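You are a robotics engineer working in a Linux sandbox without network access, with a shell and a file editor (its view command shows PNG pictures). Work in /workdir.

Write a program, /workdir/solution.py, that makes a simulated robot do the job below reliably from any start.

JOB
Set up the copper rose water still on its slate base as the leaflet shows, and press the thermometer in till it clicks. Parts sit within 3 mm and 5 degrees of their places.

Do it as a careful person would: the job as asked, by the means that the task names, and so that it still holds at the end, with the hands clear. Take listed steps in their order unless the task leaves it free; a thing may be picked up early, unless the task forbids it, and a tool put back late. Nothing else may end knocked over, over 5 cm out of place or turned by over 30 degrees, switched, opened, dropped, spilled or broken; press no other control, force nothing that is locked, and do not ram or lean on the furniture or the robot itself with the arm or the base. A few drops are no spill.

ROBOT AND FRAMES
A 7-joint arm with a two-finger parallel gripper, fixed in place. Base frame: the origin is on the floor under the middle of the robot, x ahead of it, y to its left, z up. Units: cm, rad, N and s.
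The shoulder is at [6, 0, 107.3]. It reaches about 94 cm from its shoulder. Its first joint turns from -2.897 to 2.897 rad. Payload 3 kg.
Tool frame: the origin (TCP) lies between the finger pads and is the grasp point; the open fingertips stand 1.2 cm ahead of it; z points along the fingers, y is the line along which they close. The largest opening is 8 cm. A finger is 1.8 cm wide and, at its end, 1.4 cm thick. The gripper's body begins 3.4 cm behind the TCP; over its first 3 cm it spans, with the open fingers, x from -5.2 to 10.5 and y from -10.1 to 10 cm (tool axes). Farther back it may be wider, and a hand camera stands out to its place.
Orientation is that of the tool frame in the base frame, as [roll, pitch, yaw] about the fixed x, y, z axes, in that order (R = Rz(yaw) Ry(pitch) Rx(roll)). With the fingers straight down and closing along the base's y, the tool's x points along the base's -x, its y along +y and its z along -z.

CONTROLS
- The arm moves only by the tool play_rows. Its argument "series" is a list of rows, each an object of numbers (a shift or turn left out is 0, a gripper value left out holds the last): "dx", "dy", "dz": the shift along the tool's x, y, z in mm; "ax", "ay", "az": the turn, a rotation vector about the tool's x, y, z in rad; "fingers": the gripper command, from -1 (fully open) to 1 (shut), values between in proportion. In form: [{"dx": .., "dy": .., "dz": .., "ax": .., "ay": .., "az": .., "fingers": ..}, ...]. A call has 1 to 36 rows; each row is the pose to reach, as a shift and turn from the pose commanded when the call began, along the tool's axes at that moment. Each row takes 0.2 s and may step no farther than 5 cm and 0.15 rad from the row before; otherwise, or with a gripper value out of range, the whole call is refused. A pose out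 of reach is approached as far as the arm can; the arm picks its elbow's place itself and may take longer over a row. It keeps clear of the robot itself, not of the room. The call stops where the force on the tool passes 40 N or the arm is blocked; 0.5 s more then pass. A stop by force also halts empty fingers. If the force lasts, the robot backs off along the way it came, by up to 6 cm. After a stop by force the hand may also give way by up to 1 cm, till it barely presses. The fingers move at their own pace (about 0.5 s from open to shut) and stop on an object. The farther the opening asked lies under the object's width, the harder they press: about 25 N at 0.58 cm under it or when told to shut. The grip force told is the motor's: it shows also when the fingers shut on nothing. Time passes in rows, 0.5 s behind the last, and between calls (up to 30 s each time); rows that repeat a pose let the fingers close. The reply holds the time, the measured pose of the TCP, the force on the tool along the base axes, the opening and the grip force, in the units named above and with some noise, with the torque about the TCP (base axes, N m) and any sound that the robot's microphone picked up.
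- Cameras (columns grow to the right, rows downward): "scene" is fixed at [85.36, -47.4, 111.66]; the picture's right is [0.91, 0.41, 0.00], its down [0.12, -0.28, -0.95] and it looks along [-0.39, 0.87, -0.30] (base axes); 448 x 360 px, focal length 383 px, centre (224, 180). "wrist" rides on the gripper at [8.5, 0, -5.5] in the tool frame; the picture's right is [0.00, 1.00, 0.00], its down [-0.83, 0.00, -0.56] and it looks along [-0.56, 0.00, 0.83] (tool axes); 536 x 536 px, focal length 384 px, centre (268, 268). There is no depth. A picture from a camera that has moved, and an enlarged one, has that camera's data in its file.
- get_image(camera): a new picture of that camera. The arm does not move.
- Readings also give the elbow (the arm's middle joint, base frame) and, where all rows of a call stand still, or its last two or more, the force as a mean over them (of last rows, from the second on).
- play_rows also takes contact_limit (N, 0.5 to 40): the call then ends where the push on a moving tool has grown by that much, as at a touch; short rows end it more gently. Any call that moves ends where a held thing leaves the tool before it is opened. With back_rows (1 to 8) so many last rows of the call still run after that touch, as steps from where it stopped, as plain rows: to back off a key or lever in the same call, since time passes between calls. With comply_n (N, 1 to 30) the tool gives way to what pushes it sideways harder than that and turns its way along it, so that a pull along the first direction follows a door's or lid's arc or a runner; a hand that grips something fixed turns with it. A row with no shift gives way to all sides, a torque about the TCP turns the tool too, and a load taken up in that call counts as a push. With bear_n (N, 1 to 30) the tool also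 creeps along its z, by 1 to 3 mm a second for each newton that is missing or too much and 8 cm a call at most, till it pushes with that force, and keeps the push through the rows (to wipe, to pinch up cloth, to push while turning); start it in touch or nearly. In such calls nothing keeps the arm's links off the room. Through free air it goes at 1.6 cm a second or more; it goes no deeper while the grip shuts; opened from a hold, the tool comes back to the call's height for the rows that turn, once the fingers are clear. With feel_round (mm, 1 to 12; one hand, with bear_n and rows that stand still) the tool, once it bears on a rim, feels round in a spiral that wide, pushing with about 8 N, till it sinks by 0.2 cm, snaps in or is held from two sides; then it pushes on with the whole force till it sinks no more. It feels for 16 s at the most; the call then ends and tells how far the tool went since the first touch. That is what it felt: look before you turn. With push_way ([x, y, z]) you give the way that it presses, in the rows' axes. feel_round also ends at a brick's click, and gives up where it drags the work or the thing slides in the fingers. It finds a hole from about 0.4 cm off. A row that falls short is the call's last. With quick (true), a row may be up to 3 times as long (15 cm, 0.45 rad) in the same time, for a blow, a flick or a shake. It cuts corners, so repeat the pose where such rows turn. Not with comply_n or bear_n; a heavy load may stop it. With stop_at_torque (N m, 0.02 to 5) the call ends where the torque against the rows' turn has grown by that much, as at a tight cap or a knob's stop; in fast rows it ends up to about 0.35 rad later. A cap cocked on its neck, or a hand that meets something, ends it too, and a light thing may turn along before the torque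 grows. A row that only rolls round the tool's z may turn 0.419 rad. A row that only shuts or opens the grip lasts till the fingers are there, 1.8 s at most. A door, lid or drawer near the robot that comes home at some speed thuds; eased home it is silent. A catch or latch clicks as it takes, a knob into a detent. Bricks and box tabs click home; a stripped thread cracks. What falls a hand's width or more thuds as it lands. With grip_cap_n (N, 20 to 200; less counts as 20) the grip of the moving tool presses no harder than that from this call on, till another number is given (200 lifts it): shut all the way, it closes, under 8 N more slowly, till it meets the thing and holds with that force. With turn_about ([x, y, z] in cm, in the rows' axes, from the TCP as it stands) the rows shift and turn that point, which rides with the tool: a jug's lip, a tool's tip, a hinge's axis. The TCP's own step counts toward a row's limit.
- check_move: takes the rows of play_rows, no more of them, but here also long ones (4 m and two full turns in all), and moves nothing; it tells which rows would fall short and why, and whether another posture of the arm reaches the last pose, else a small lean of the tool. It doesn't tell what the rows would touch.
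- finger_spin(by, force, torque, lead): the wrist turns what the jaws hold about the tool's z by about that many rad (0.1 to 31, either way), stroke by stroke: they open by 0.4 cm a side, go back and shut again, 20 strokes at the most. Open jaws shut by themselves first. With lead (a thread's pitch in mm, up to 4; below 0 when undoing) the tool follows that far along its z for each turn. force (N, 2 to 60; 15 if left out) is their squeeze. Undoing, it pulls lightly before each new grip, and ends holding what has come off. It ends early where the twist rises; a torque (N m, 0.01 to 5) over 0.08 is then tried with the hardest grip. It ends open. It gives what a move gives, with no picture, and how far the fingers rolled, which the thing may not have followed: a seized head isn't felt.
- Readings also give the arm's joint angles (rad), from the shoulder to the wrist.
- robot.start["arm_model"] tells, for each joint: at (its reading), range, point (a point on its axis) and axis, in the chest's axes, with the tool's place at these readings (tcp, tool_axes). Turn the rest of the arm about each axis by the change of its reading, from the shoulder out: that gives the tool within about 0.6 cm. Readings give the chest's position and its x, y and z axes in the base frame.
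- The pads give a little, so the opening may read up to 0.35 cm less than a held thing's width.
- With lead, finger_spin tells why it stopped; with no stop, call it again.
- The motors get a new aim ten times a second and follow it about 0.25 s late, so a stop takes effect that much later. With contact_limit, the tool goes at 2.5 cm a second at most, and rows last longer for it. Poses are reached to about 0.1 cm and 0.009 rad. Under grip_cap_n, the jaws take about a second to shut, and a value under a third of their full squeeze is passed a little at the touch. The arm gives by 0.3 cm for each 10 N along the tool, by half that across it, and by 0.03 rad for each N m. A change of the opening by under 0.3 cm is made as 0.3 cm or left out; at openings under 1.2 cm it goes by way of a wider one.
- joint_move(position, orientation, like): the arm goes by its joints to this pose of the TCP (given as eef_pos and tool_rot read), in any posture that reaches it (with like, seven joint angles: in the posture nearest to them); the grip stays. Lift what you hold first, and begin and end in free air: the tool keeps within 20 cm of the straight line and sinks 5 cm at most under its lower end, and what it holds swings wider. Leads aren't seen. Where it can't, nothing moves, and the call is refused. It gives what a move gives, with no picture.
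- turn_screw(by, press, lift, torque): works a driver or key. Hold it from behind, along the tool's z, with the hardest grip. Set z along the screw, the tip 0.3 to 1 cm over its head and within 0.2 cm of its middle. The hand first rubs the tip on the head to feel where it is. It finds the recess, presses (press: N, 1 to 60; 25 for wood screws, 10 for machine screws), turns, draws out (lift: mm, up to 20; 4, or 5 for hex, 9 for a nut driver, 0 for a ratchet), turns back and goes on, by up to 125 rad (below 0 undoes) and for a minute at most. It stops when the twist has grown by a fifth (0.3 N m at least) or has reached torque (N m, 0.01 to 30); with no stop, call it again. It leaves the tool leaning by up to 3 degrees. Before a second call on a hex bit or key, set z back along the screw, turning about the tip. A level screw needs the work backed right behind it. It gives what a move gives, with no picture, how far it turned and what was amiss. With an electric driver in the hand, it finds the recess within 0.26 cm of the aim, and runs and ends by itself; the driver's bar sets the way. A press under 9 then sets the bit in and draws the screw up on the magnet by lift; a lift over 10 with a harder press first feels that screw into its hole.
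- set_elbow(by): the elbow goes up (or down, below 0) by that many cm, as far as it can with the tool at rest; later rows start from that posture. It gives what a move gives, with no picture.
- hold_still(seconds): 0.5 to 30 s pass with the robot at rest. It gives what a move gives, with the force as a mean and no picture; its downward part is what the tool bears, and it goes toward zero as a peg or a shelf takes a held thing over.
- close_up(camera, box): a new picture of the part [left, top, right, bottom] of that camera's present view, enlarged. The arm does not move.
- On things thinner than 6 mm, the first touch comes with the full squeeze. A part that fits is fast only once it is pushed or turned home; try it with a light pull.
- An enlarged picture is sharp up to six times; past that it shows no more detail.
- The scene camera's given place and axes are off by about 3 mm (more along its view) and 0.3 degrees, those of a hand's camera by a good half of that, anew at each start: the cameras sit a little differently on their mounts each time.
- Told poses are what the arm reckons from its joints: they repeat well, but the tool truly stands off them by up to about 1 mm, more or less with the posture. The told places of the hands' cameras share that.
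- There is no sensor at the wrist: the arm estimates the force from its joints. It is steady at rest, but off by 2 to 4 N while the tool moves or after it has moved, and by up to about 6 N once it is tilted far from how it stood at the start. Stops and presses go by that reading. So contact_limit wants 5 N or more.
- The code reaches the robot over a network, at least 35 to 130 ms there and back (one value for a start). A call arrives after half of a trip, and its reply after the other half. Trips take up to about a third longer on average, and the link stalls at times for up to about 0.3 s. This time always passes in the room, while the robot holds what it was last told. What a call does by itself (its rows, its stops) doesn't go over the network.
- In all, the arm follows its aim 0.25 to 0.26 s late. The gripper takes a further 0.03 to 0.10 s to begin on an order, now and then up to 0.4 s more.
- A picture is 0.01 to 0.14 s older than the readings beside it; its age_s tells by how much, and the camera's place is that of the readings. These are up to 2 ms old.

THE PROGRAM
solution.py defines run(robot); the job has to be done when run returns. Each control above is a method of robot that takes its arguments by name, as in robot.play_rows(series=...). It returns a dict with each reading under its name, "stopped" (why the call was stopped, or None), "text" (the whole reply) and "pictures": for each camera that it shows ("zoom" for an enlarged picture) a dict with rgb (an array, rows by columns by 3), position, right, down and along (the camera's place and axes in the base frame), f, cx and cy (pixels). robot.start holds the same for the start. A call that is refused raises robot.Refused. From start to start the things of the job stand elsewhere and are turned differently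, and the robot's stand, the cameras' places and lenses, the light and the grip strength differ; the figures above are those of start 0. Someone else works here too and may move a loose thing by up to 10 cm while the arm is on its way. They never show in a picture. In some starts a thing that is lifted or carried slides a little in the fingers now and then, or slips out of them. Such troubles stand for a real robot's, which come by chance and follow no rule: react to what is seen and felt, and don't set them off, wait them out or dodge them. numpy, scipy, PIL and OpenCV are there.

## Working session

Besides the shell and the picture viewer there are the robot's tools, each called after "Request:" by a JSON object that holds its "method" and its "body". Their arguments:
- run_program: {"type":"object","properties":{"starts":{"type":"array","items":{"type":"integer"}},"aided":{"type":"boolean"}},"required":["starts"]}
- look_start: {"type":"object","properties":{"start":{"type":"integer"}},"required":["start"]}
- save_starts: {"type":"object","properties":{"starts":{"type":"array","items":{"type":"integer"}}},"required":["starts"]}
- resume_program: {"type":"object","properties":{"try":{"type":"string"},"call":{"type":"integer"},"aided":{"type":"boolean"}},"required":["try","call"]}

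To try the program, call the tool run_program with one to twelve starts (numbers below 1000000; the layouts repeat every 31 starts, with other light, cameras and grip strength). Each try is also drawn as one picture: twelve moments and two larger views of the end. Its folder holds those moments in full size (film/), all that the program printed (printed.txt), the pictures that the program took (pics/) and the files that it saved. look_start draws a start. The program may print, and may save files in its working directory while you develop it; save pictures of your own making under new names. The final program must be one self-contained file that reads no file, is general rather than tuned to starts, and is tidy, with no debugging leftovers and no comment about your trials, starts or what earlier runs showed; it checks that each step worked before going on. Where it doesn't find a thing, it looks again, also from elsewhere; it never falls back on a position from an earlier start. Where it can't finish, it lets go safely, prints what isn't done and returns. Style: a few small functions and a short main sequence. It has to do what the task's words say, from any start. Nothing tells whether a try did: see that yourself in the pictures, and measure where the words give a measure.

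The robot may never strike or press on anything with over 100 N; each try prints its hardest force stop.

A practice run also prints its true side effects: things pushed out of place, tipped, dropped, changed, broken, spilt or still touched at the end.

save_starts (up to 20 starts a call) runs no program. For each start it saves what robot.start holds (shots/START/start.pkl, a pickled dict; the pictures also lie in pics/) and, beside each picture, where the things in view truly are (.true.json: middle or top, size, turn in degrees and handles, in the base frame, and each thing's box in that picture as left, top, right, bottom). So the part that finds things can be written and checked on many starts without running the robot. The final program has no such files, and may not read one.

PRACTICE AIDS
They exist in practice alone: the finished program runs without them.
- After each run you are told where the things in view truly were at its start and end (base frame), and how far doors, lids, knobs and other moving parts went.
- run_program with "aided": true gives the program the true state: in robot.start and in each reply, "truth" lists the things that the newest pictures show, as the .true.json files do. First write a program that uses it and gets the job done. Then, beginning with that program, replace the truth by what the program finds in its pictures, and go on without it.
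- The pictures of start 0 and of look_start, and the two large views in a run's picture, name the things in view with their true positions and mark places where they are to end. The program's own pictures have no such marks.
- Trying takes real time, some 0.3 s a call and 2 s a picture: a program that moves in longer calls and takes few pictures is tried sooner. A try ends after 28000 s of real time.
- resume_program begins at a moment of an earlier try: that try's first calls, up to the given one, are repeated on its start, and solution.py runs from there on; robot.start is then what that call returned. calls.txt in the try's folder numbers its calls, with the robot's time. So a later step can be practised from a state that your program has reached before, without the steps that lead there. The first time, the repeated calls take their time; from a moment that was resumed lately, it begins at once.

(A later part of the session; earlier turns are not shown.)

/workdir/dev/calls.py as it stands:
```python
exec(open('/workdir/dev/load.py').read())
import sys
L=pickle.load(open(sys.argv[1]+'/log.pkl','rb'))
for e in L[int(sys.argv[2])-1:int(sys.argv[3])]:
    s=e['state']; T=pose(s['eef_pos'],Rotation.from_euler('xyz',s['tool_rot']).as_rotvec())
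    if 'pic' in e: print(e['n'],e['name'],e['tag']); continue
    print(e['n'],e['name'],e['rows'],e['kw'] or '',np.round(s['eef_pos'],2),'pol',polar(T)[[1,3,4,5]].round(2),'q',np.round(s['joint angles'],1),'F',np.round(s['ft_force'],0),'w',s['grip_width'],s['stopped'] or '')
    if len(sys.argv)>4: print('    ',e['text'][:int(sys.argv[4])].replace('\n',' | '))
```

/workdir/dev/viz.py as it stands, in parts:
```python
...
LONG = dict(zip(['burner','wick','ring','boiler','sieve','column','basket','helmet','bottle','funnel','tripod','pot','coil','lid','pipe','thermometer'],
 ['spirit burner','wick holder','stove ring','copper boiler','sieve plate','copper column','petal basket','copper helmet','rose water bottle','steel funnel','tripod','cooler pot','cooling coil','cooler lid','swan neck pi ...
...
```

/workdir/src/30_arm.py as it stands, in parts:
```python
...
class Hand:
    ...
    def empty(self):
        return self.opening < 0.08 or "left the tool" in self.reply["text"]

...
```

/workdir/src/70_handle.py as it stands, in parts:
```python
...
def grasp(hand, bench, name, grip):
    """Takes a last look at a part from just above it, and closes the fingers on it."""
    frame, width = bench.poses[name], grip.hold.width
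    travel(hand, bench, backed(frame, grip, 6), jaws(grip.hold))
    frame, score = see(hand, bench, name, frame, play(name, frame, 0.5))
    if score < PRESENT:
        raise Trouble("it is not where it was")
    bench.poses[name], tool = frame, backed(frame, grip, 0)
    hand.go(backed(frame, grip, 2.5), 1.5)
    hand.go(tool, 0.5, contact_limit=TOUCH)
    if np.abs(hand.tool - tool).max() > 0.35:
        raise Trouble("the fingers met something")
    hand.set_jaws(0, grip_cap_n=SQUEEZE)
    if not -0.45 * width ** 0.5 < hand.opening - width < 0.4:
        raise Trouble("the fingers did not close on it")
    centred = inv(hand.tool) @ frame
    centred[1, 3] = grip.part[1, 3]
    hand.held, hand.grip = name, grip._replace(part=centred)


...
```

Request:
{"method": "run_program", "body": {"starts": [25,26,0,1,2,6,7,10], "aided": true}}

```text
start 25: the program ran to its end; ended at 1226 s after 474 calls; force stops 1, the hardest at 43 N; side effects: none; picture: runs/021_start25/film.png
truly, at the start (base frame, cm): spirit burner middle [43.5, 17.0, 75.6], turned -158.0 degrees; wick holder middle [45.3, 8.5, 77.7], turned -90.0 degrees; stove ring middle [52.5, 29.3, 77.3], turned 140.0 degrees; copper boiler middle [70.5, 26.5, 77.8], turned -78.0 degrees; sieve plate middle [40.9, 2.0, 74.9], turned -75.0 degrees; copper column middle [67.8, 39.9, 77.1], turned 68.0 degrees; petal basket middle [88.7, 29.9, 76.8], turned 6.0 degrees; copper helmet middle [51.3, 45.7, 77.1], turned 46.0 degrees; rose water bottle middle [43.8, -33.7, 77.4], turned 9.0 degrees; steel funnel middle [54.1, -15.2, 76.0], turned -149.0 degrees; tripod middle [71.3, -20.7, 80.2], turned -85.0 degrees; cooler pot middle [76.2, -32.3, 77.9], turned -9.0 degrees; cooling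 coil middle [45.1, -8.8, 79.7], turned 169.0 degrees; cooler lid middle [55.7, -28.1, 75.1], turned 103.0 degrees; swan neck pipe middle [51.3, 4.0, 78.5], turned -90.0 degrees; dial thermometer middle [47.0, -21.1, 75.3], turned 87.0 degrees
truly, at the end (base frame, cm): stove ring middle [61.8, 11.4, 79.1], turned 124.0 degrees; copper boiler middle [61.9, 11.5, 85.4], turned -94.0 degrees; sieve plate middle [61.8, 11.5, 88.3], turned -30.0 degrees; copper column middle [61.9, 11.4, 91.3], turned 55.0 degrees; petal basket middle [88.7, 29.9, 76.8], turned 6.0 degrees; copper helmet middle [51.3, 45.7, 77.1], turned 46.0 degrees; rose water bottle middle [43.8, -33.7, 77.4], turned 9.0 degrees; steel funnel middle [54.1, -15.2, 76.0], turned -149.0 degrees; tripod middle [71.3, -20.7, 80.2], turned -85.0 degrees; cooler pot middle [76.2, -32.3, 77.9], turned -9.0 degrees; cooling coil middle [45.1, -8.8, 79.7], turned 169.0 degrees; cooler lid middle [55.7, -28.1, 75.1], turned 103.0 degrees; swan neck pipe middle [51.3, 4.0, 78.5], turned -90.0 degrees; dial thermometer middle [47.0, -21.1, 75.3], turned 87.0 degrees
petal basket: the arm was stopped on its way: stopped in row 11: the force on the tool passed its limit at 43 N (the readings are from after the stop); the commanded pose is now the measured one
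petal basket: there is no way to grip it
petal basket: there is no way to grip it
petal basket: there is no way to grip it
petal basket: there is no way to grip it
petal basket: there is no way to grip it
petal basket: there is no way to grip it
Stopped: the petal basket could not be fitted. Not fitted: petal basket, helmet, bottle, funnel, tripod, cooler pot, cooling coil, cooler lid, swan neck pipe, thermometer
calls 474 time 1454

start 26: the program ran to its end; ended at 787 s after 390 calls; force stops 0; side effects: none; picture: runs/021_start26/film.png
truly, at the start (base frame, cm): spirit burner middle [50.2, 47.9, 75.6], turned 55.0 degrees; wick holder middle [29.5, 27.4, 77.7], turned -45.0 degrees; stove ring middle [25.6, 48.6, 77.3], turned -57.0 degrees; copper boiler middle [34.1, 60.2, 77.8], turned 171.0 degrees; sieve plate middle [9.4, 47.4, 74.9], turned -141.0 degrees; copper column middle [18.6, 69.2, 77.1], turned 157.0 degrees; petal basket middle [-0.2, 56.5, 76.8], turned 2.0 degrees; copper helmet middle [17.6, 56.5, 77.1], turned -55.0 degrees; rose water bottle middle [48.8, 6.2, 77.4], turned -115.0 degrees; steel funnel middle [25.7, 24.1, 76.0], turned -34.0 degrees; tripod middle [64.1, 25.3, 80.2], turned 125.0 degrees; cooler pot middle [54.3, 15.8, 77.9], turned -38.0 degrees; cooling coil middle [41.8, 7.0, 76.4], turned 25.0 degrees; cooler lid middle [74.8, 1.8, 75.1], turned -164.0 degrees; swan neck pipe middle [37.0, 28.5, 78.5], turned -45.0 degrees; dial thermometer middle [58.6, -1.0, 75.3], turned -19.0 degrees
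truly, at the end (base frame, cm): stove ring middle [39.1, 41.2, 79.1], turned -72.0 degrees; copper boiler middle [39.1, 41.3, 85.4], turned 156.0 degrees; copper column middle [39.2, 41.2, 91.3], turned 124.0 degrees; copper helmet middle [39.2, 41.2, 96.5], turned -83.0 degrees; rose water bottle middle [50.1, 30.2, 79.2], turned -144.0 degrees; steel funnel middle [50.1, 30.2, 83.1], turned -25.0 degrees; tripod middle [62.4, 26.2, 77.2], turned 140.0 degrees; cooler pot middle [54.3, 15.8, 77.9], turned -38.0 degrees; cooling coil middle [41.8, 7.0, 76.4], turned 25.0 degrees; cooler lid middle [74.8, 1.8, 75.1], turned -164.0 degrees; swan neck pipe middle [37.0, 28.5, 78.5], turned -45.0 degrees; dial thermometer middle [58.6, -1.0, 75.3], turned -19.0 degrees; slate base middle [44.4, 35.9, 75.5], turned -45.0 degrees
column: it slipped out of the fingers
tripod: it slipped out of the fingers
tripod: there is no way to grip it
tripod: there is no way to grip it
tripod: there is no way to grip it
tripod: there is no way to grip it
tripod: there is no way to grip it
tripod: there is no way to grip it
Stopped: the tripod could not be fitted. Not fitted: tripod, cooler pot, cooling coil, cooler lid, swan neck pipe, thermometer
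calls 390 time 897

start 0: the program ran to its end; ended at 1011 s after 519 calls; force stops 0; side effects: none; picture: runs/021_start0/film.png
truly, at the start (base frame, cm): spirit burner middle [29.3, 47.2, 75.6], turned -3.0 degrees; wick holder middle [36.6, 34.5, 77.7], turned -45.0 degrees; stove ring middle [27.1, 62.8, 77.3], turned 157.0 degrees; copper boiler middle [36.5, 71.8, 77.8], turned 40.0 degrees; sieve plate middle [21.4, 53.2, 74.9], turned 13.0 degrees; copper column middle [16.6, 72.2, 77.1], turned 5.0 degrees; petal basket middle [10.4, 60.3, 76.8], turned 139.0 degrees; copper helmet middle [55.4, 57.2, 77.1], turned -148.0 degrees; rose water bottle middle [69.4, 16.5, 77.4], turned 107.0 degrees; steel funnel middle [28.1, 35.1, 76.0], turned -158.0 degrees; tripod middle [81.5, 28.9, 80.2], turned 138.0 degrees; cooler pot middle [64.9, 3.0, 77.9], turned -139.0 degrees; cooling coil middle [45.5, 25.7, 80.3], turned -45.0 degrees; cooler lid middle [75.0, 8.8, 75.1], turned 143.0 degrees; swan neck pipe middle [44.1, 35.6, 78.5], turned -45.0 degrees; dial thermometer middle [75.0, 21.6, 75.3], turned 150.0 degrees
truly, at the end (base frame, cm): stove ring middle [46.2, 48.4, 79.1], turned 142.0 degrees; copper boiler middle [46.2, 48.4, 85.4], turned 26.0 degrees; copper column middle [46.2, 48.3, 91.3], turned -23.0 degrees; copper helmet middle [46.3, 48.3, 96.5], turned 79.0 degrees; rose water bottle middle [57.1, 37.3, 79.2], turned 78.0 degrees; steel funnel middle [57.1, 37.3, 83.1], turned -143.0 degrees; tripod middle [57.3, 36.9, 82.0], turned -165.0 degrees; cooler pot middle [57.3, 37.4, 91.1], turned -79.0 degrees; cooling coil middle [57.3, 37.4, 91.9], turned -46.0 degrees; cooler lid middle [57.3,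 37.4, 95.5], turned 171.0 degrees; swan neck pipe middle [51.8, 42.8, 100.2], turned -45.0 degrees; dial thermometer middle [51.8, 42.8, 104.4], turned -179.0 degrees; slate base middle [51.5, 43.0, 75.5], turned -45.0 degrees
spirit burner: dropped on purpose
stove ring: dropped on purpose
sieve plate: dropped on purpose
petal basket: dropped on purpose
petal basket: it slipped out of the fingers
cooler lid: it is not where it was
calls 519 time 1183

start 1: the program ran to its end; ended at 930 s after 419 calls; force stops 0; side effects: none; picture: runs/021_start1/film.png
truly, at the start (base frame, cm): spirit burner middle [16.0, 59.1, 75.6], turned 71.0 degrees; wick holder middle [26.0, 31.0, 77.7], turned -45.0 degrees; stove ring middle [22.1, 50.8, 77.3], turned -46.0 degrees; copper boiler middle [26.4, 66.0, 77.8], turned 62.0 degrees; sieve plate middle [17.6, 40.1, 74.9], turned 92.0 degrees; copper column middle [46.7, 54.2, 77.1], turned 177.0 degrees; petal basket middle [10.3, 71.7, 76.8], turned 35.0 degrees; copper helmet middle [5.4, 54.2, 77.1], turned -41.0 degrees; rose water bottle middle [37.8, 17.2, 77.4], turned 167.0 degrees; steel funnel middle [21.1, 27.9, 76.0], turned 141.0 degrees; tripod middle [65.8, 30.6, 80.2], turned 167.0 degrees; cooler pot middle [55.1, 21.3, 77.9], turned -42.0 degrees; cooling coil middle [46.2, 8.9, 79.7], turned 118.0 degrees; cooler lid middle [78.0, 18.3, 75.1], turned -175.0 degrees; swan neck pipe middle [33.4, 32.0, 78.5], turned -45.0 degrees; dial thermometer middle [56.8, 10.2, 75.3], turned -99.0 degrees
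truly, at the end (base frame, cm): spirit burner middle [35.6, 44.8, 77.4], turned -49.0 degrees; wick holder middle [31.5, 29.6, 75.0], turned 65.0 degrees; stove ring middle [22.1, 50.8, 77.3], turned -46.0 degrees; copper boiler middle [26.4, 66.0, 77.8], turned 62.0 degrees; sieve plate middle [17.6, 40.1, 74.9], turned 92.0 degrees; copper column middle [46.7, 54.2, 77.1], turned 177.0 degrees; petal basket middle [10.3, 71.7, 76.8], turned 35.0 degrees; copper helmet middle [5.4, 54.2, 77.1], turned -41.0 degrees; rose water bottle middle [37.8, 17.2, 77.4], turned 167.0 degrees; steel funnel middle [21.1, 27.9, 76.0], turned 141.0 degrees; tripod middle [65.8, 30.6, 80.2], turned 167.0 degrees; cooler pot middle [55.1, 21.3, 77.9], turned -42.0 degrees; cooling coil middle [46.2, 8.9, 79.7], turned 118.0 degrees; cooler lid middle [78.0, 18.3, 75.1], turned -175.0 degrees; swan neck pipe middle [33.4, 32.1, 78.5], turned -45.0 degrees; dial thermometer middle [56.8, 10.2, 75.3], turned -99.0 degrees
wick holder: dropped on purpose
wick holder: there is no way to grip it
wick holder: there is no way to grip it
wick holder: it is not where it was
wick holder: there is no way to grip it
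wick holder: there is no way to grip it
wick holder: the fingers did not close on it
Stopped: the wick holder could not be fitted. Not fitted: wick holder, stove ring, boiler, sieve plate, column, petal basket, helmet, bottle, funnel, tripod, cooler pot, cooling coil, cooler lid, swan neck pipe, thermometer
calls 419 time 984

start 2: the program ran to its end; ended at 1080 s after 534 calls; force stops 0; side effects: none; picture: runs/021_start2/film.png
truly, at the start (base frame, cm): spirit burner middle [39.6, -16.7, 75.6], turned 59.0 degrees; wick holder middle [27.4, -29.6, 77.7], turned -135.0 degrees; stove ring middle [47.3, -23.2, 77.3], turned -130.0 degrees; copper boiler middle [56.2, -46.2, 77.8], turned 65.0 degrees; sieve plate middle [33.2, -22.3, 74.9], turned 146.0 degrees; copper column middle [57.7, -20.0, 77.1], turned 51.0 degrees; petal basket middle [50.5, -6.0, 76.8], turned -47.0 degrees; copper helmet middle [60.5, -10.6, 77.1], turned 139.0 degrees; rose water bottle middle [16.3, -47.6, 77.4], turned -172.0 degrees; steel funnel middle [19.2, -29.2, 76.0], turned -17.0 degrees; tripod middle [13.7, -59.6, 80.2], turned 11.0 degrees; cooler pot middle [-4.6, -62.1, 77.9], turned -18.0 degrees; cooling coil middle [40.4, -60.5, 79.7], turned 48.0 degrees; cooler lid middle [34.4, -68.1, 75.1], turned -62.0 degrees; swan neck pipe middle [28.5, -37.0, 78.5], turned -135.0 degrees; dial thermometer middle [2.9, -50.1, 75.3], turned 168.0 degrees
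truly, at the end (base frame, cm): stove ring middle [41.2, -39.1, 79.1], turned -145.0 degrees; copper boiler middle [41.2, -39.2, 85.4], turned 64.0 degrees; copper column middle [41.2, -39.2, 91.3], turned 6.0 degrees; copper helmet middle [41.2, -39.2, 96.5], turned 109.0 degrees; rose water bottle middle [62.3, -0.9, 75.8], turned -75.0 degrees; steel funnel middle [19.2, -29.2, 76.0], turned -17.0 degrees; tripod middle [13.7, -59.6, 80.2], turned 11.0 degrees; cooler pot middle [-4.6, -62.1, 77.9], turned -18.0 degrees; cooling coil middle [40.4, -60.5, 79.7], turned 48.0 degrees; swan neck pipe middle [28.5, -36.9, 78.5], turned -135.0 degrees; dial thermometer middle [2.9, -50.1, 75.3], turned 168.0 degrees
bottle: dropped on purpose
Stopped: the bottle could not be fitted. Not fitted: bottle, funnel, tripod, cooler pot, cooling coil, cooler lid, swan neck pipe, thermometer
calls 534 time 1121

start 6: the program ran to its end; ended at 1044 s after 460 calls; force stops 0; side effects: none; picture: runs/021_start6/film.png
truly, at the start (base frame, cm): spirit burner middle [19.1, 58.3, 75.6], turned -106.0 degrees; wick holder middle [22.5, 34.5, 77.7], turned -45.0 degrees; stove ring middle [7.1, 51.7, 77.3], turned -115.0 degrees; copper boiler middle [24.3, 73.9, 77.8], turned -87.0 degrees; sieve plate middle [18.4, 46.9, 74.9], turned 48.0 degrees; copper column middle [-4.6, 64.9, 77.1], turned 41.0 degrees; petal basket middle [13.6, 41.9, 76.8], turned -136.0 degrees; copper helmet middle [9.6, 79.1, 77.1], turned -45.0 degrees; rose water bottle middle [67.7, 12.4, 77.4], turned -145.0 degrees; steel funnel middle [46.6, 51.1, 76.0], turned -13.0 degrees; tripod middle [57.6, 2.0, 80.2], turned 146.0 degrees; cooler pot middle [59.0, 31.1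, 77.9], turned 134.0 degrees; cooling coil middle [47.9, 8.5, 79.7], turned 124.0 degrees; cooler lid middle [50.8, 23.7, 75.1], turned 116.0 degrees; swan neck pipe middle [29.9, 35.6, 78.5], turned -45.0 degrees; dial thermometer middle [67.7, 26.7, 75.3], turned 178.0 degrees
truly, at the end (base frame, cm): stove ring middle [32.0, 48.3, 79.1], turned -130.0 degrees; copper boiler middle [32.0, 48.3, 85.4], turned -104.0 degrees; copper column middle [32.0, 48.3, 91.3], turned 12.0 degrees; copper helmet middle [32.1, 48.3, 96.5], turned -76.0 degrees; rose water bottle middle [43.0, 37.4, 79.2], turned 34.0 degrees; steel funnel middle [43.0, 37.4, 83.1], turned -43.0 degrees; tripod middle [43.3, 37.7, 82.0], turned -45.0 degrees; cooler pot middle [70.4, 37.5, 78.0], turned -85.0 degrees; cooling coil middle [47.9, 8.5, 79.7], turned 124.0 degrees; cooler lid middle [50.8, 23.8, 75.1], turned 115.0 degrees; swan neck pipe middle [29.9, 35.6, 78.5], turned -45.0 degrees; dial thermometer middle [67.5, 22.4, 75.5], turned 121.0 degrees
tripod: dropped on purpose
cooler pot: dropped on purpose
cooler pot: there is no way to grip it
cooler pot: there is no way to grip it
cooler pot: there is no way to grip it
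cooler pot: there is no way to grip it
cooler pot: there is no way to grip it
cooler pot: there is no way to grip it
Stopped: the cooler pot could not be fitted. Not fitted: cooler pot, cooling coil, cooler lid, swan neck pipe, thermometer
calls 460 time 1233

start 7: the program ran to its end; ended at 907 s after 431 calls; force stops 0; side effects: none; picture: runs/021_start7/film.png
truly, at the start (base frame, cm): spirit burner middle [38.1, 20.5, 75.6], turned -86.0 degrees; wick holder middle [40.3, -1.5, 77.7], turned -90.0 degrees; stove ring middle [49.4, 17.8, 77.3], turned -5.0 degrees; copper boiler middle [76.3, 26.1, 77.8], turned 84.0 degrees; sieve plate middle [42.0, 39.5, 74.9], turned -142.0 degrees; copper column middle [56.3, 28.9, 77.1], turned -60.0 degrees; petal basket middle [41.5, 8.4, 76.8], turned 103.0 degrees; copper helmet middle [61.3, 18.0, 77.1], turned -64.0 degrees; rose water bottle middle [38.5, -44.1, 77.4], turned -27.0 degrees; steel funnel middle [40.3, -7.0, 77.5], turned -90.0 degrees; tripod middle [68.0, -29.4, 80.2], turned 166.0 degrees; cooler pot middle [54.7, -25.9, 77.9], turned -2.0 degrees; cooling coil middle [39.9, -29.6, 79.7], turned 49.0 degrees; cooler lid middle [54.1, -42.1, 75.1], turned -154.0 degrees; swan neck pipe middle [46.3, -6.0, 78.5], turned -90.0 degrees; dial thermometer middle [34.3, -13.8, 75.3], turned -81.0 degrees
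truly, at the end (base frame, cm): stove ring middle [56.8, 1.5, 79.1], turned -21.0 degrees; copper boiler middle [56.9, 1.4, 85.4], turned 100.0 degrees; copper column middle [56.9, 1.5, 91.3], turned -90.0 degrees; petal basket middle [56.8, 1.5, 92.4], turned 102.0 degrees; copper helmet middle [56.9, 1.4, 96.5], turned 22.0 degrees; rose water bottle middle [55.0, -33.4, 75.8], turned -130.0 degrees; steel funnel middle [40.3, -7.0, 77.5], turned -90.0 degrees; tripod middle [68.0, -29.4, 80.2], turned 166.0 degrees; cooler pot middle [54.7, -25.9, 77.9], turned -2.0 degrees; cooling coil middle [39.9, -29.6, 79.7], turned 49.0 degrees; cooler lid middle [54.3, -42.4, 75.1], turned -153.0 degrees; swan neck pipe middle [46.3, -6.0, 78.5], turned -90.0 degrees; dial thermometer middle [34.3, -13.8, 75.3], turned -81.0 degrees
sieve plate: dropped on purpose
helmet: dropped on purpose
bottle: dropped on purpose
bottle: there is no way to grip it
bottle: there is no way to grip it
bottle: there is no way to grip it
bottle: there is no way to grip it
bottle: there is no way to grip it
bottle: there is no way to grip it
Stopped: the bottle could not be fitted. Not fitted: bottle, funnel, tripod, cooler pot, cooling coil, cooler lid, swan neck pipe, thermometer
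calls 431 time 987

start 10: the program ran to its end; ended at 442 s after 212 calls; force stops 0; side effects: none; picture: runs/021_start10/film.png
truly, at the start (base frame, cm): spirit burner middle [15.2, 50.9, 75.6], turned 49.0 degrees; wick holder middle [29.5, 34.5, 77.7], turned -45.0 degrees; stove ring middle [25.3, 54.7, 77.3], turned -56.0 degrees; copper boiler middle [34.7, 66.1, 77.8], turned -85.0 degrees; sieve plate middle [20.2, 42.5, 74.9], turned 14.0 degrees; copper column middle [11.3, 73.2, 77.1], turned -176.0 degrees; petal basket middle [14.2, 60.2, 76.8], turned 34.0 degrees; copper helmet middle [23.7, 77.0, 77.1], turned -82.0 degrees; rose water bottle middle [71.3, 6.3, 77.4], turned -4.0 degrees; steel funnel middle [60.5, 43.2, 76.0], turned 102.0 degrees; tripod middle [68.2, 35.5, 80.2], turned -150.0 degrees; cooler pot middle [62.6, 20.0, 77.9], turned -82.0 degrees; cooling coil middle [49.6, 14.1, 79.7], turned -48.0 degrees; cooler lid middle [84.1, 30.4, 75.1], turned 92.0 degrees; swan neck pipe middle [37.0, 35.6, 78.5], turned -45.0 degrees; dial thermometer middle [36.0, 22.3, 75.3], turned 135.0 degrees
truly, at the end (base frame, cm): spirit burner middle [39.0, 48.4, 77.4], turned 109.0 degrees; wick holder middle [31.9, 37.8, 75.3], turned -48.0 degrees; stove ring middle [25.3, 54.7, 77.3], turned -56.0 degrees; copper boiler middle [34.7, 66.1, 77.8], turned -85.0 degrees; sieve plate middle [20.2, 42.5, 74.9], turned 14.0 degrees; copper column middle [11.3, 73.2, 77.1], turned -176.0 degrees; petal basket middle [14.2, 60.2, 76.8], turned 34.0 degrees; copper helmet middle [23.7, 77.0, 77.1], turned -82.0 degrees; rose water bottle middle [71.3, 6.3, 77.4], turned -4.0 degrees; steel funnel middle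 [60.5, 43.2, 76.0], turned 102.0 degrees; tripod middle [68.2, 35.5, 80.2], turned -150.0 degrees; cooler pot middle [62.6, 20.0, 77.9], turned -82.0 degrees; cooling coil middle [49.6, 14.1, 79.7], turned -48.0 degrees; cooler lid middle [84.1, 30.4, 75.1], turned 92.0 degrees; swan neck pipe middle [37.0, 35.6, 78.5], turned -45.0 degrees; dial thermometer middle [36.0, 22.3, 75.3], turned 135.0 degrees
wick holder: dropped on purpose
wick holder: there is no way to grip it
wick holder: there is no way to grip it
wick holder: there is no way to grip it
wick holder: there is no way to grip it
wick holder: there is no way to grip it
wick holder: there is no way to grip it
Stopped: the wick holder could not be fitted. Not fitted: wick holder, stove ring, boiler, sieve plate, column, petal basket, helmet, bottle, funnel, tripod, cooler pot, cooling coil, cooler lid, swan neck pipe, thermometer
calls 212 time 511
```

```bash
cd /workdir; for s in 25 26; do echo == $s; grep -n -A40 -E "^(basket|tripod) " runs/021_start$s/note.txt | head -60; done
```

```text
== 25
44:basket #140 t248/346
45- plan lean 0->0 none 0s
46- plan lean 0->0 tilt 30 hold 5.1 pick inf seat 1.9 0s
47- TROUBLE#143 None
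48- HUNT#156 basket [88.7 29.9 74. ] 0.38 e[ 0.01  0.01 -0.03] t0/0.9 2s
49- HUNT#163 basket [89.5 30.  74. ] 0.36 e[-0.    0.   -0.04] t0/0.6 1s
50- HUNT#169 basket [89.5 26.  74. ] 0.09 e[ 1.58 -4.08 -0.47] t0/138.2 23s
51- HUNT#175 basket [93.2 28.5 74. ] 0.16 e[ 2.23 -1.34 -0.81] t0/95.8 28s
52- HUNT#182 basket [92.7 32.5 74. ] 0.12 e[ 0.37 -0.21 -0.79] t0/93.9 2s
53- HUNT#188 basket [61.8 11.5 89.6] 0.11 e[-27.79 -15.97  14.48] t0/126.1 52s
54:basket #190 t407/554
55- plan lean 1->0 none 1s
56- plan lean 1->0 none 2s
57- plan lean 1->20 none 1s
58- plan lean 1->90 none 1s
59- TROUBLE#192 None
60- HUNT#205 basket [88.7 29.9 74. ] 0.37 e[ 0.03 -0.01 -0.06] t0/0.7 2s
61- HUNT#212 basket [89.2 30.  74. ] 0.38 e[ 0.03 -0.01 -0.05] t0/0.5 3s
62- HUNT#219 basket [89.2 26.  74. ] 0.11 e[ 1.48 -3.87 -0.34] t0/138.2 55s
63- HUNT#226 basket [93.  28.5 74. ] 0.16 e[ 2.28 -1.57 -0.31] t0/96.7 48s
64- HUNT#232 basket [92.5 32.5 74. ] 0.09 e[ 2.81  3.96 -0.79] t0/133.4 1s
65- HUNT#238 basket [61.8 11.5 89.6] 0.11 e[-27.81 -15.9   14.65] t0/128.3 29s
66:basket #240 t559/776
67- plan lean 0->0 none 1s
68- plan lean 0->0 none 1s
69- plan lean 0->20 none 1s
70- plan lean 0->90 none 1s
71- TROUBLE#242 None
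72- HUNT#255 basket [88.7 29.9 74. ] 0.39 e[ 0.02 -0.01 -0.04] t0/0.7 2s
73- HUNT#262 basket [89.5 29.7 74. ] 0.34 e[ 0.01 -0.01 -0.03] t0/0.7 3s
74- HUNT#268 basket [88. 26. 74.] 0.14 e[ 2.25 -6.59 -0.66] t0/124.1 41s
75- HUNT#275 basket [92.7 32.2 74. ] 0.10 e[ 2.61  3.74 -0.62] t0/135.2 2s
76- HUNT#282 basket [93.2 28.2 74. ] 0.15 e[ 1.98 -1.44 -0.65] t0/96.7 38s
77- HUNT#288 basket [61.8 11.5 89.6] 0.12 e[-25.45 -21.88  15.63] t0/100.7 44s
78:basket #290 t715/985
79- plan lean 1->0 none 0s
80- plan lean 1->0 none 1s
81- plan lean 1->20 none 1s
82- plan lean 1->90 none 1s
83- TROUBLE#292 None
84- HUNT#305 basket [88.7 29.9 74. ] 0.39 e[ 0.02 -0.01 -0.03] t0/0.3 2s
85- HUNT#312 basket [89.5 30.  74. ] 0.35 e[ 0.02 -0.01 -0.04] t0/0.6 2s
86- HUNT#318 basket [89.5 26.  74. ] 0.11 e[ 1.63 -4.07 -0.47] t0/138.6 23s
87- HUNT#325 basket [93.2 28.5 74. ] 0.15 e[ 2.14 -1.59 -0.3 ] t0/96.6 24s
88- HUNT#332 basket [92.7 32.5 74. ] 0.09 e[ 2.9   3.68 -0.48] t0/132.0 1s
89- HUNT#338 basket [61.8 11.5 89.6] 0.12 e[-27.88 -15.87  14.85] t0/125.8 24s
90:basket #340 t870/1135
91- plan lean 0->0 none 0s
92- plan lean 0->0 none 1s
93- plan lean 0->20 none 1s
94- plan lean 0->90 none 1s
95- TROUBLE#342 None
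96- HUNT#355 basket [88.7 29.9 74. ] 0.38 e[ 0.02  0.01 -0.04] t0/0.6 2s
97- HUNT#362 basket [89.2 30.  74. ] 0.39 e[ 0.07 -0.01 -0.06] t0/0.3 1s
98- HUNT#369 basket [89.5 26.  74. ] 0.14 e[-0.56 -3.56 -0.53] t0/132.3 22s
99- HUNT#376 basket [93.  28.5 74. ] 0.17 e[ 2.25 -1.6  -0.2 ] t0/96.8 23s
100- HUNT#384 basket [92.5 32.5 74. ] 0.11 e[ 0.28 -0.08 -0.74] t0/91.8 1s
101- HUNT#390 basket [61.8 11.5 89.6] 0.12 e[-27.88 -15.87  14.81] t0/125.9 24s
102:basket #392 t1023/1277
103- plan lean 0->0 none 0s
== 26
51:basket #176 t340/436
52- plan lean 0->0 tilt 0 hold 5.1 pick 0.0 seat 1.5 0s
53- see#181 0.62 d[ 0.02  0.01 -0.02] e[-0.03 -0.05 -0.04] t0/0.2
54- grip#187 w1.01 d[ 0.01  0.02 -0.03][-0. -0. -0.] e[-0.03 -0.05 -0.02] t0/0.0
55- grip#189 w1.01 d[ 0.02 -0.03  0.05][ 0.   -0.   -0.01] e[ 0.   -0.11 -0.08] t0/0.3
56- lower#192 h-0.02 
57- see#195 0.66 d[ 0.03  0.04 -0.06] e[-0.04 -0.1  -0.07] t0/0.2
58-helmet #195 t375/463
59- plan lean 0->0 tilt 0 hold 5.7 pick 0.0 seat 0.0 1s
60- see#199 0.73 d[-0.04  0.01  0.02] e[ 0.01 -0.06 -0.01] t0/0.1
61- grip#205 w1.73 d[-0.   -0.    0.02][-0.   -0.    0.01] e[-0.01 -0.04 -0.05] t0/0.1
62- grip#207 w1.73 d[-0.02  0.01  0.01][ 0.   -0.    0.01] e[-0.05 -0.11 -0.04] t0/0.2
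63- lower#210 h0.00 
64- see#213 0.76 d[ 0.02 -0.04  0.01] e[-0.05 -0.09 -0.  ] t0/0.1
65-bottle #213 t405/491
66- plan lean 0->0 tilt 0 hold 4.0 pick 0.0 seat 0.2 0s
67- see#217 0.60 d[-0.08  0.07  0.02] e[-0.05 -0.02 -0.01] t0/0.2
68- grip#223 w3.65 d[-0.02 -0.04  0.03][-0.  0.  0.] e[-0.08 -0.05 -0.09] t0/0.3
69- grip#225 w3.65 d[-0.06  0.01  0.01][-0.    0.    0.01] e[-0.06  0.    0.01] t0/0.3
70- lower#227 h0.00 
71- see#230 0.63 d[-0.03 -0.04  0.04] e[-0.07 -0.03  0.03] t0/0.2
72-funnel #230 t433/518
73- plan lean 0->0 tilt 0 hold 3.6 pick 0.0 seat 0.0 1s
74- see#234 0.74 d[-0.04  0.1  -0.04] e[-0.05 -0.03 -0.  ] t0/0.1
75- grip#240 w4.08 d[-0.01 -0.    0.  ][-0.01 -0.    0.01] e[ 0.04 -0.06 -0.11] t0/0.2
76- grip#242 w4.08 d[ 0.03  0.01 -0.01][-0.    0.   -0.01] e[ 0.03 -0.03 -0.08] t0/0.3
77- lower#245 h-0.01 
78- see#248 0.77 d[ 0.1  -0.01 -0.02] e[ 0.04 -0.02  0.02] t0/0.1
79:tripod #248 t462/550
80- plan lean 0->0 tilt 0 hold 11.4 pick 0.0 seat 0.0 0s
81- see#252 0.75 d[0.04 0.04 0.04] e[-0.03 -0.06  0.05] t0/0.1
82- TROUBLE#256 None
83- HUNT#268 tripod [64.5 25.6 74. ] 0.58 e[ 0.35 -0.26  0.21] t83/82.7 8s
84:tripod #272 t513/589
85- plan lean 83->0 none 6s
86- plan lean 83->0 none 5s
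87- plan lean 83->0 none 5s
88- plan lean 83->90 none 4s
89- TROUBLE#274 None
90- HUNT#286 tripod [61.8 24.1 74. ] 0.61 e[ 0.34 -0.26  0.18] t83/82.6 17s
91:tripod #290 t558/651
92- plan lean 83->0 none 5s
93- plan lean 83->0 none 3s
94- plan lean 83->0 none 4s
95- plan lean 83->90 none 3s
96- TROUBLE#292 None
97- HUNT#304 tripod [61.8 24.1 74. ] 0.61 e[ 0.35 -0.27  0.19] t83/82.5 11s
98:tripod #308 t602/702
99- plan lean 83->0 none 5s
100- plan lean 83->0 none 4s
101- plan lean 83->0 none 5s
102- plan lean 83->90 none 3s
103- TROUBLE#310 None
104- HUNT#322 tripod [61.8 24.1 74. ] 0.60 e[ 0.34 -0.28  0.2 ] t83/82.6 9s
105:tripod #327 t646/751
106- plan lean 83->0 none 3s
107- plan lean 83->0 none 4s
108- plan lean 83->0 none 3s
109- plan lean 83->90 none 2s
110- TROUBLE#329 None
```

View /workdir/runs/021_start25/film.png

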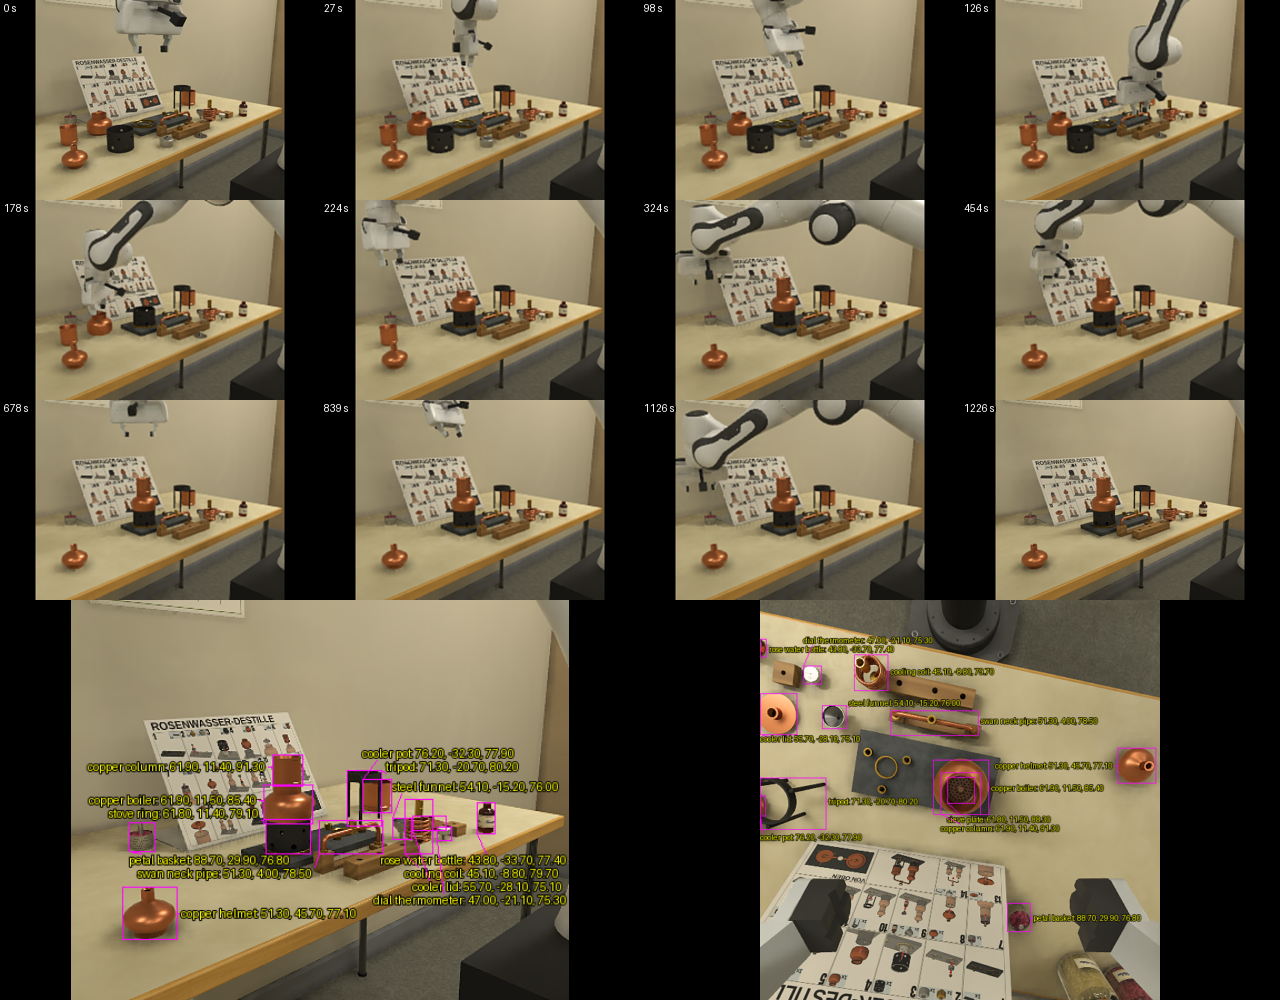

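```bash
cd /workdir && python3 dev/calls.py runs/021_start25 140 146 400; cat dev/load.py | head -60; cat dev/p1.py; cat dev/x2.py; cat dev/res.py
```

```text
140 close_up see column
141 play_rows 10  [ 78.45  26.14 100.62] pol [77.02  0.    0.   -0.15] q [ 0.3  0.7  0.1  1.2 -0.   1.1  0. ] F [ 0.  2. -2.] w 8.0 
     clock: 251.2 | eef_pos: [78.45, 26.14, 100.62] | tool_rot: [-3.14, 0.145, -2.793] | ft_force: [0.0, 1.6, -2.5] | mean force: [0.71, 2.22, -1.8] | ft_torque: [-0.22, 0.03, -0.07] | grip_width: 8.0 | grip_force: 0.2 | joint angles: [0.309, 0.696, 0.056, 1.25, -0.042, 1.052, 0.017] | elbow: [31.21, 8.5, 126.2] | joints allow a turn about the tool's z of: [2.269, -3.84] | chest position: [0.01, -0.0, 107.29] | chest axes: [[
142 get_image 
143 play_rows 14  [74.35 21.41 88.8 ] pol [71.62 -0.26 -0.   -0.8 ] q [ 0.8  0.7 -0.6  2.  -0.1 -0.3  0.6] F [ 0.  1. -1.] w 0.0 stopped in row 11: the force on the tool passed its limit at 43 N (the readings are from after the stop); the commanded pose is now the measured one
     clock: 255.0 | eef_pos: [74.35, 21.41, 88.8] | tool_rot: [3.136, 0.798, -3.1] | ft_force: [0.4, 1.0, -0.9] | ft_torque: [-0.15, -0.12, -0.18] | grip_width: 0.0 | grip_force: 0.1 | joint angles: [0.813, 0.731, -0.565, 2.002, -0.147, -0.258, 0.63] | elbow: [27.28, 16.13, 126.1] | joints allow a turn about the tool's z of: [3.316, -5.76] | chest position: [0.02, -0.0, 107.29] | chest axes: [[1.0, 0.0, -0.0001], [0.0, 1.0,
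144 play_rows 1  [74.36 21.37 88.81] pol [71.62 -0.26 -0.   -0.8 ] q [ 0.8  0.7 -0.6  2.  -0.1 -0.3  0.6] F [-0.  1. -0.] w 0.6 
     clock: 256.0 | eef_pos: [74.36, 21.37, 88.81] | tool_rot: [3.136, 0.799, -3.102] | ft_force: [-0.1, 0.7, -0.1] | mean force: [0.06, 0.75, -0.24] | ft_torque: [-0.1, -0.13, -0.13] | grip_width: 0.6 | grip_force: 0.1 | joint angles: [0.813, 0.733, -0.565, 2.002, -0.147, -0.26, 0.63] | elbow: [27.28, 16.13, 126.1] | joints allow a turn about the tool's z of: [3.316, -5.76] | chest position: [0.01, -0.0, 107.29] | chest axes
145 play_rows 8  [74.32 21.33 94.82] pol [71.57 -0.26 -0.   -0.8 ] q [ 0.8  0.6 -0.6  2.  -0.2 -0.2  0.6] F [-0.  1. -0.] w 0.6 
     clock: 258.1 | eef_pos: [74.32, 21.33, 94.82] | tool_rot: [3.136, 0.799, -3.102] | ft_force: [-0.4, 1.2, -0.2] | ft_torque: [-0.2, -0.13, -0.12] | grip_width: 0.6 | grip_force: 0.0 | joint angles: [0.838, 0.59, -0.59, 2.035, -0.168, -0.162, 0.588] | elbow: [25.0, 14.2, 129.71] | joints allow a turn about the tool's z of: [2.793, -5.236] | chest position: [0.01, -0.0, 107.29] | chest axes: [[1.0, 0.0, 0.0], [0.0, 1.0, 0
146 play_rows 10  [ 76.2   34.44 100.82] pol [78.19 -0.81 -0.01 -0.15] q [ 0.7  0.8 -0.3  1.1  0.2  1.2  0.8] F [ 2.  0. -1.] w 8.0 
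     clock: 260.7 | eef_pos: [76.2, 34.44, 100.82] | tool_rot: [3.136, 0.15, 2.789] | ft_force: [1.5, 0.3, -1.2] | mean force: [1.24, 0.76, -1.11] | ft_torque: [-0.14, 0.16, 0.07] | grip_width: 8.0 | grip_force: 0.3 | joint angles: [0.689, 0.81, -0.347, 1.087, 0.155, 1.169, 0.757] | elbow: [29.62, 15.79, 123.5] | joints allow a turn about the tool's z of: [1.396, -4.712] | chest position: [0.01, -0.0, 107.29] | chest axes: [[
import glob as _g
for _f in sorted(_g.glob('/workdir/src/*.py')) + ['/workdir/dev/viz.py']:
    exec(compile(open(_f).read(), _f, 'exec'))
exec(open('/workdir/dev/top.py').read().split("if __name__")[0])
import sys
def bench_of(i):
    S,t=start(i); b=Bench(); T=true_pose(t['swan neck pipe']); T[2,3]=75.8; b.poses['slate']=T@pose((.27,10.47,0))
    for n,l in LONG.items():
        if l not in t: print(i,'missing',n); continue
        x=t[l]; F=true_pose(x)
        if x['tilt']>10:
            h=max(bd.profile[:,1].max() for bd in SHAPES[n]); a={5:-2.3,29:1.,26:2.4}[i]
            F=pose(x['centre'][:2]+[74+(2.64 if n=='coil' else 2.04*np.cos(1.075)+.45*np.sin(1.075))],(0,0,a))@pose(turn=(0,np.radians(x['tilt']),0))@pose((0,0,-h/2))
        elif n not in TURNS: F=pose(F[:3,3],(0,0,bearing(F[:3,3])))
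        b.poses[n]=F
    ys=[apply(inv(b.poses['slate']),p[:3,3]) for n,p in b.poses.items()]
    b.poses['leaflet']=b.poses['slate']@pose((0,max([20]+[q[1]+6 for q in ys if abs(q[0])<18]),-1.8))
    if any(abs(q[0])>=18 and abs(q[0])<26 and q[1]>15 for q in ys): b.poses['leaflet']=b.poses['leaflet']@pose((0,8,0))
    return b
if __name__=='__main__':
  for i in range(int(sys.argv[1]),31,2):
    b=bench_of(i); line=''; t0=time.time()
    for n in KIT:
        if n not in b.poses: b.poses[n]=seat_of(b,n); continue
        seat=seat_of(b,n); g=choose_grip(b,n,seats_of(b,n),KIT[n].holds[:1]); gaps=b.gauge(n)
        c=np.inf if g is None else awkwardness(n,b.poses[n],g,gaps)+best_seat(n,seats_of(b,n),g,gaps)[0]
        if g is None: line+=' ASIDE(%s)'%bool(choose_grip(b,n,spare_seats(b,n,0),KIT[n].holds))
        tilt=np.degrees(np.pi-lean_of(g.part)) if g is not None else 0
        if c>8 or tilt>25: line+=' %s(r%.0f) c%.0f t%.0f;'%(n,np.hypot(*(b.poses[n][:2,3]-SHOULDER[:2])),c,tilt)
        b.poses[n]=seat
    print(i,line,'%.0fs'%(time.time()-t0),flush=True)
def body(robot):
    hand, bench = restore(robot)
    leaflet = bench.poses.pop('leaflet'); name = 'basket'
    grip = choose_grip(bench, name, seats_of(bench, name), KIT[name].holds[:1])
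    bench.poses['leaflet'] = leaflet
    frame = bench.poses[name]; tool = backed(frame, grip, 0); print(polar(tool))
    start = raised(tool, 2) @ pose((0, 0, -12))
    travel(hand, bench, start, 2.5); robot.get_image(camera='scene')
    for d in range(11, -1, -1):
        ok = hand.go(raised(tool, 2) @ pose((0, 0, -d)), 0.3, contact_limit=6)
        balls = carried(hand.tool, hand_balls(2.5))
        print(d, ok, hand.reply['ft_force'], 'gap %.1f' % bench.gauge(name)(balls).min(), hand.reply['stopped'])
        if not ok: break
    robot.get_image(camera='scene'); robot.close_up(camera='scene', box=[20, 40, 240, 260]); hand.look()
    hand.go(start)
def run(robot): traced(robot, body)
"""res.py run call -> dev/_state.py with restore(robot) (empty hand)"""
exec(open('/workdir/dev/load.py').read())
import sys
L = pickle.load(open('runs/%s/log.pkl' % sys.argv[1], 'rb')); n = int(sys.argv[2])
S = [e for e in L if 'poses' in e and e['n'] <= n][-1]; print('state of call', S['n'], 'done', S['done'])
open('dev/_state.py', 'w').write('''def restore(robot):
    robot.start.setdefault("pictures", {})
    if "wrist" not in robot.start["pictures"]: robot.start["pictures"]["wrist"] = robot.get_image(camera="wrist")["pictures"]["wrist"]
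    hand, bench = Hand(robot), Bench()
    bench.poses = {k: np.array(v) for k, v in %r.items()}
    bench.done, hand.mount = %r, np.array(%r)
    HAND[:] = [hand]
    return hand, bench
''' % ({k: v.tolist() for k, v in S['poses'].items()}, S['done'], S['mount'].tolist()))
```

```bash
cd /workdir && cat > dev/slips.py <<'E'
exec(open('/workdir/dev/load.py').read())
import glob, sys
tot = 0
for d in sorted(glob.glob('runs/0[1-9]*')):
    if int(d[5:8]) < int(sys.argv[1]): continue
    try: L = pickle.load(open(d + '/log.pkl', 'rb'))
    except Exception: continue
    lifts = [e for e in L if e['kw'].get('grip_cap_n') in (20, 25)]; tot += len(lifts)
    for i, e in enumerate(L):
        if 'left the tool' in e['text']:
            g = [x for x in lifts if x['n'] < e['n']][-1]
            name = [x['tag'] for x in L[:g['n']] if x['tag'].startswith('see')][-1][4:]
            after = [t for x in L[i:i + 14] for t in (x['truth'] or []) if t['name'] == LONG[name]]
            print(d[5:], name, 'call +%d' % (e['n'] - g['n']), 'dt %.1f' % (e['state']['clock'] - g['state']['clock']), 'moved', (np.subtract(e['state']['eef_pos'], g['state']['eef_pos'])).round(1), 'tilt', after[0]['tilt'] if after else None, (e['state'].get('stopped') or '')[:40])
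print('lifts', tot)
E
python3 dev/slips.py 14
```

```text
014_start4 burner call +2 dt 3.4 moved [0. 0. 8.] tilt 0 stopped in row 4: the held thing left th
014_start4 basket call +4 dt 6.4 moved [ 6.8 11.3 17. ] tilt 90 stopped in row 7: the held thing left th
014_start9 basket call +2 dt 3.0 moved [-0.  -0.   7.9] tilt 0 stopped in row 3: the held thing left th
015_start0 column call +1 dt 2.3 moved [-0.  0.  4.] tilt 0 stopped in row 7: the held thing left th
015_start1 helmet call +4 dt 5.2 moved [ 8.3 -0.7 13.6] tilt 0 stopped in row 4: the held thing left th
018_start25 ring call +1 dt 1.6 moved [0.  0.  3.9] tilt 0 stopped in row 6: the held thing left th
018_start26 burner call +1 dt 2.1 moved [-0.  0.  4.] tilt 0 stopped in row 7: the held thing left th
021_start0 basket call +4 dt 6.7 moved [24.  -6.9 23.1] tilt 0 stopped in row 11: the held thing left t
021_start26 column call +2 dt 3.1 moved [0. 0. 8.] tilt 0 stopped in row 3: the held thing left th
021_start26 tripod call +1 dt 1.8 moved [0.  0.1 4. ] tilt 83 stopped in row 7: the held thing left th
lifts 374
```

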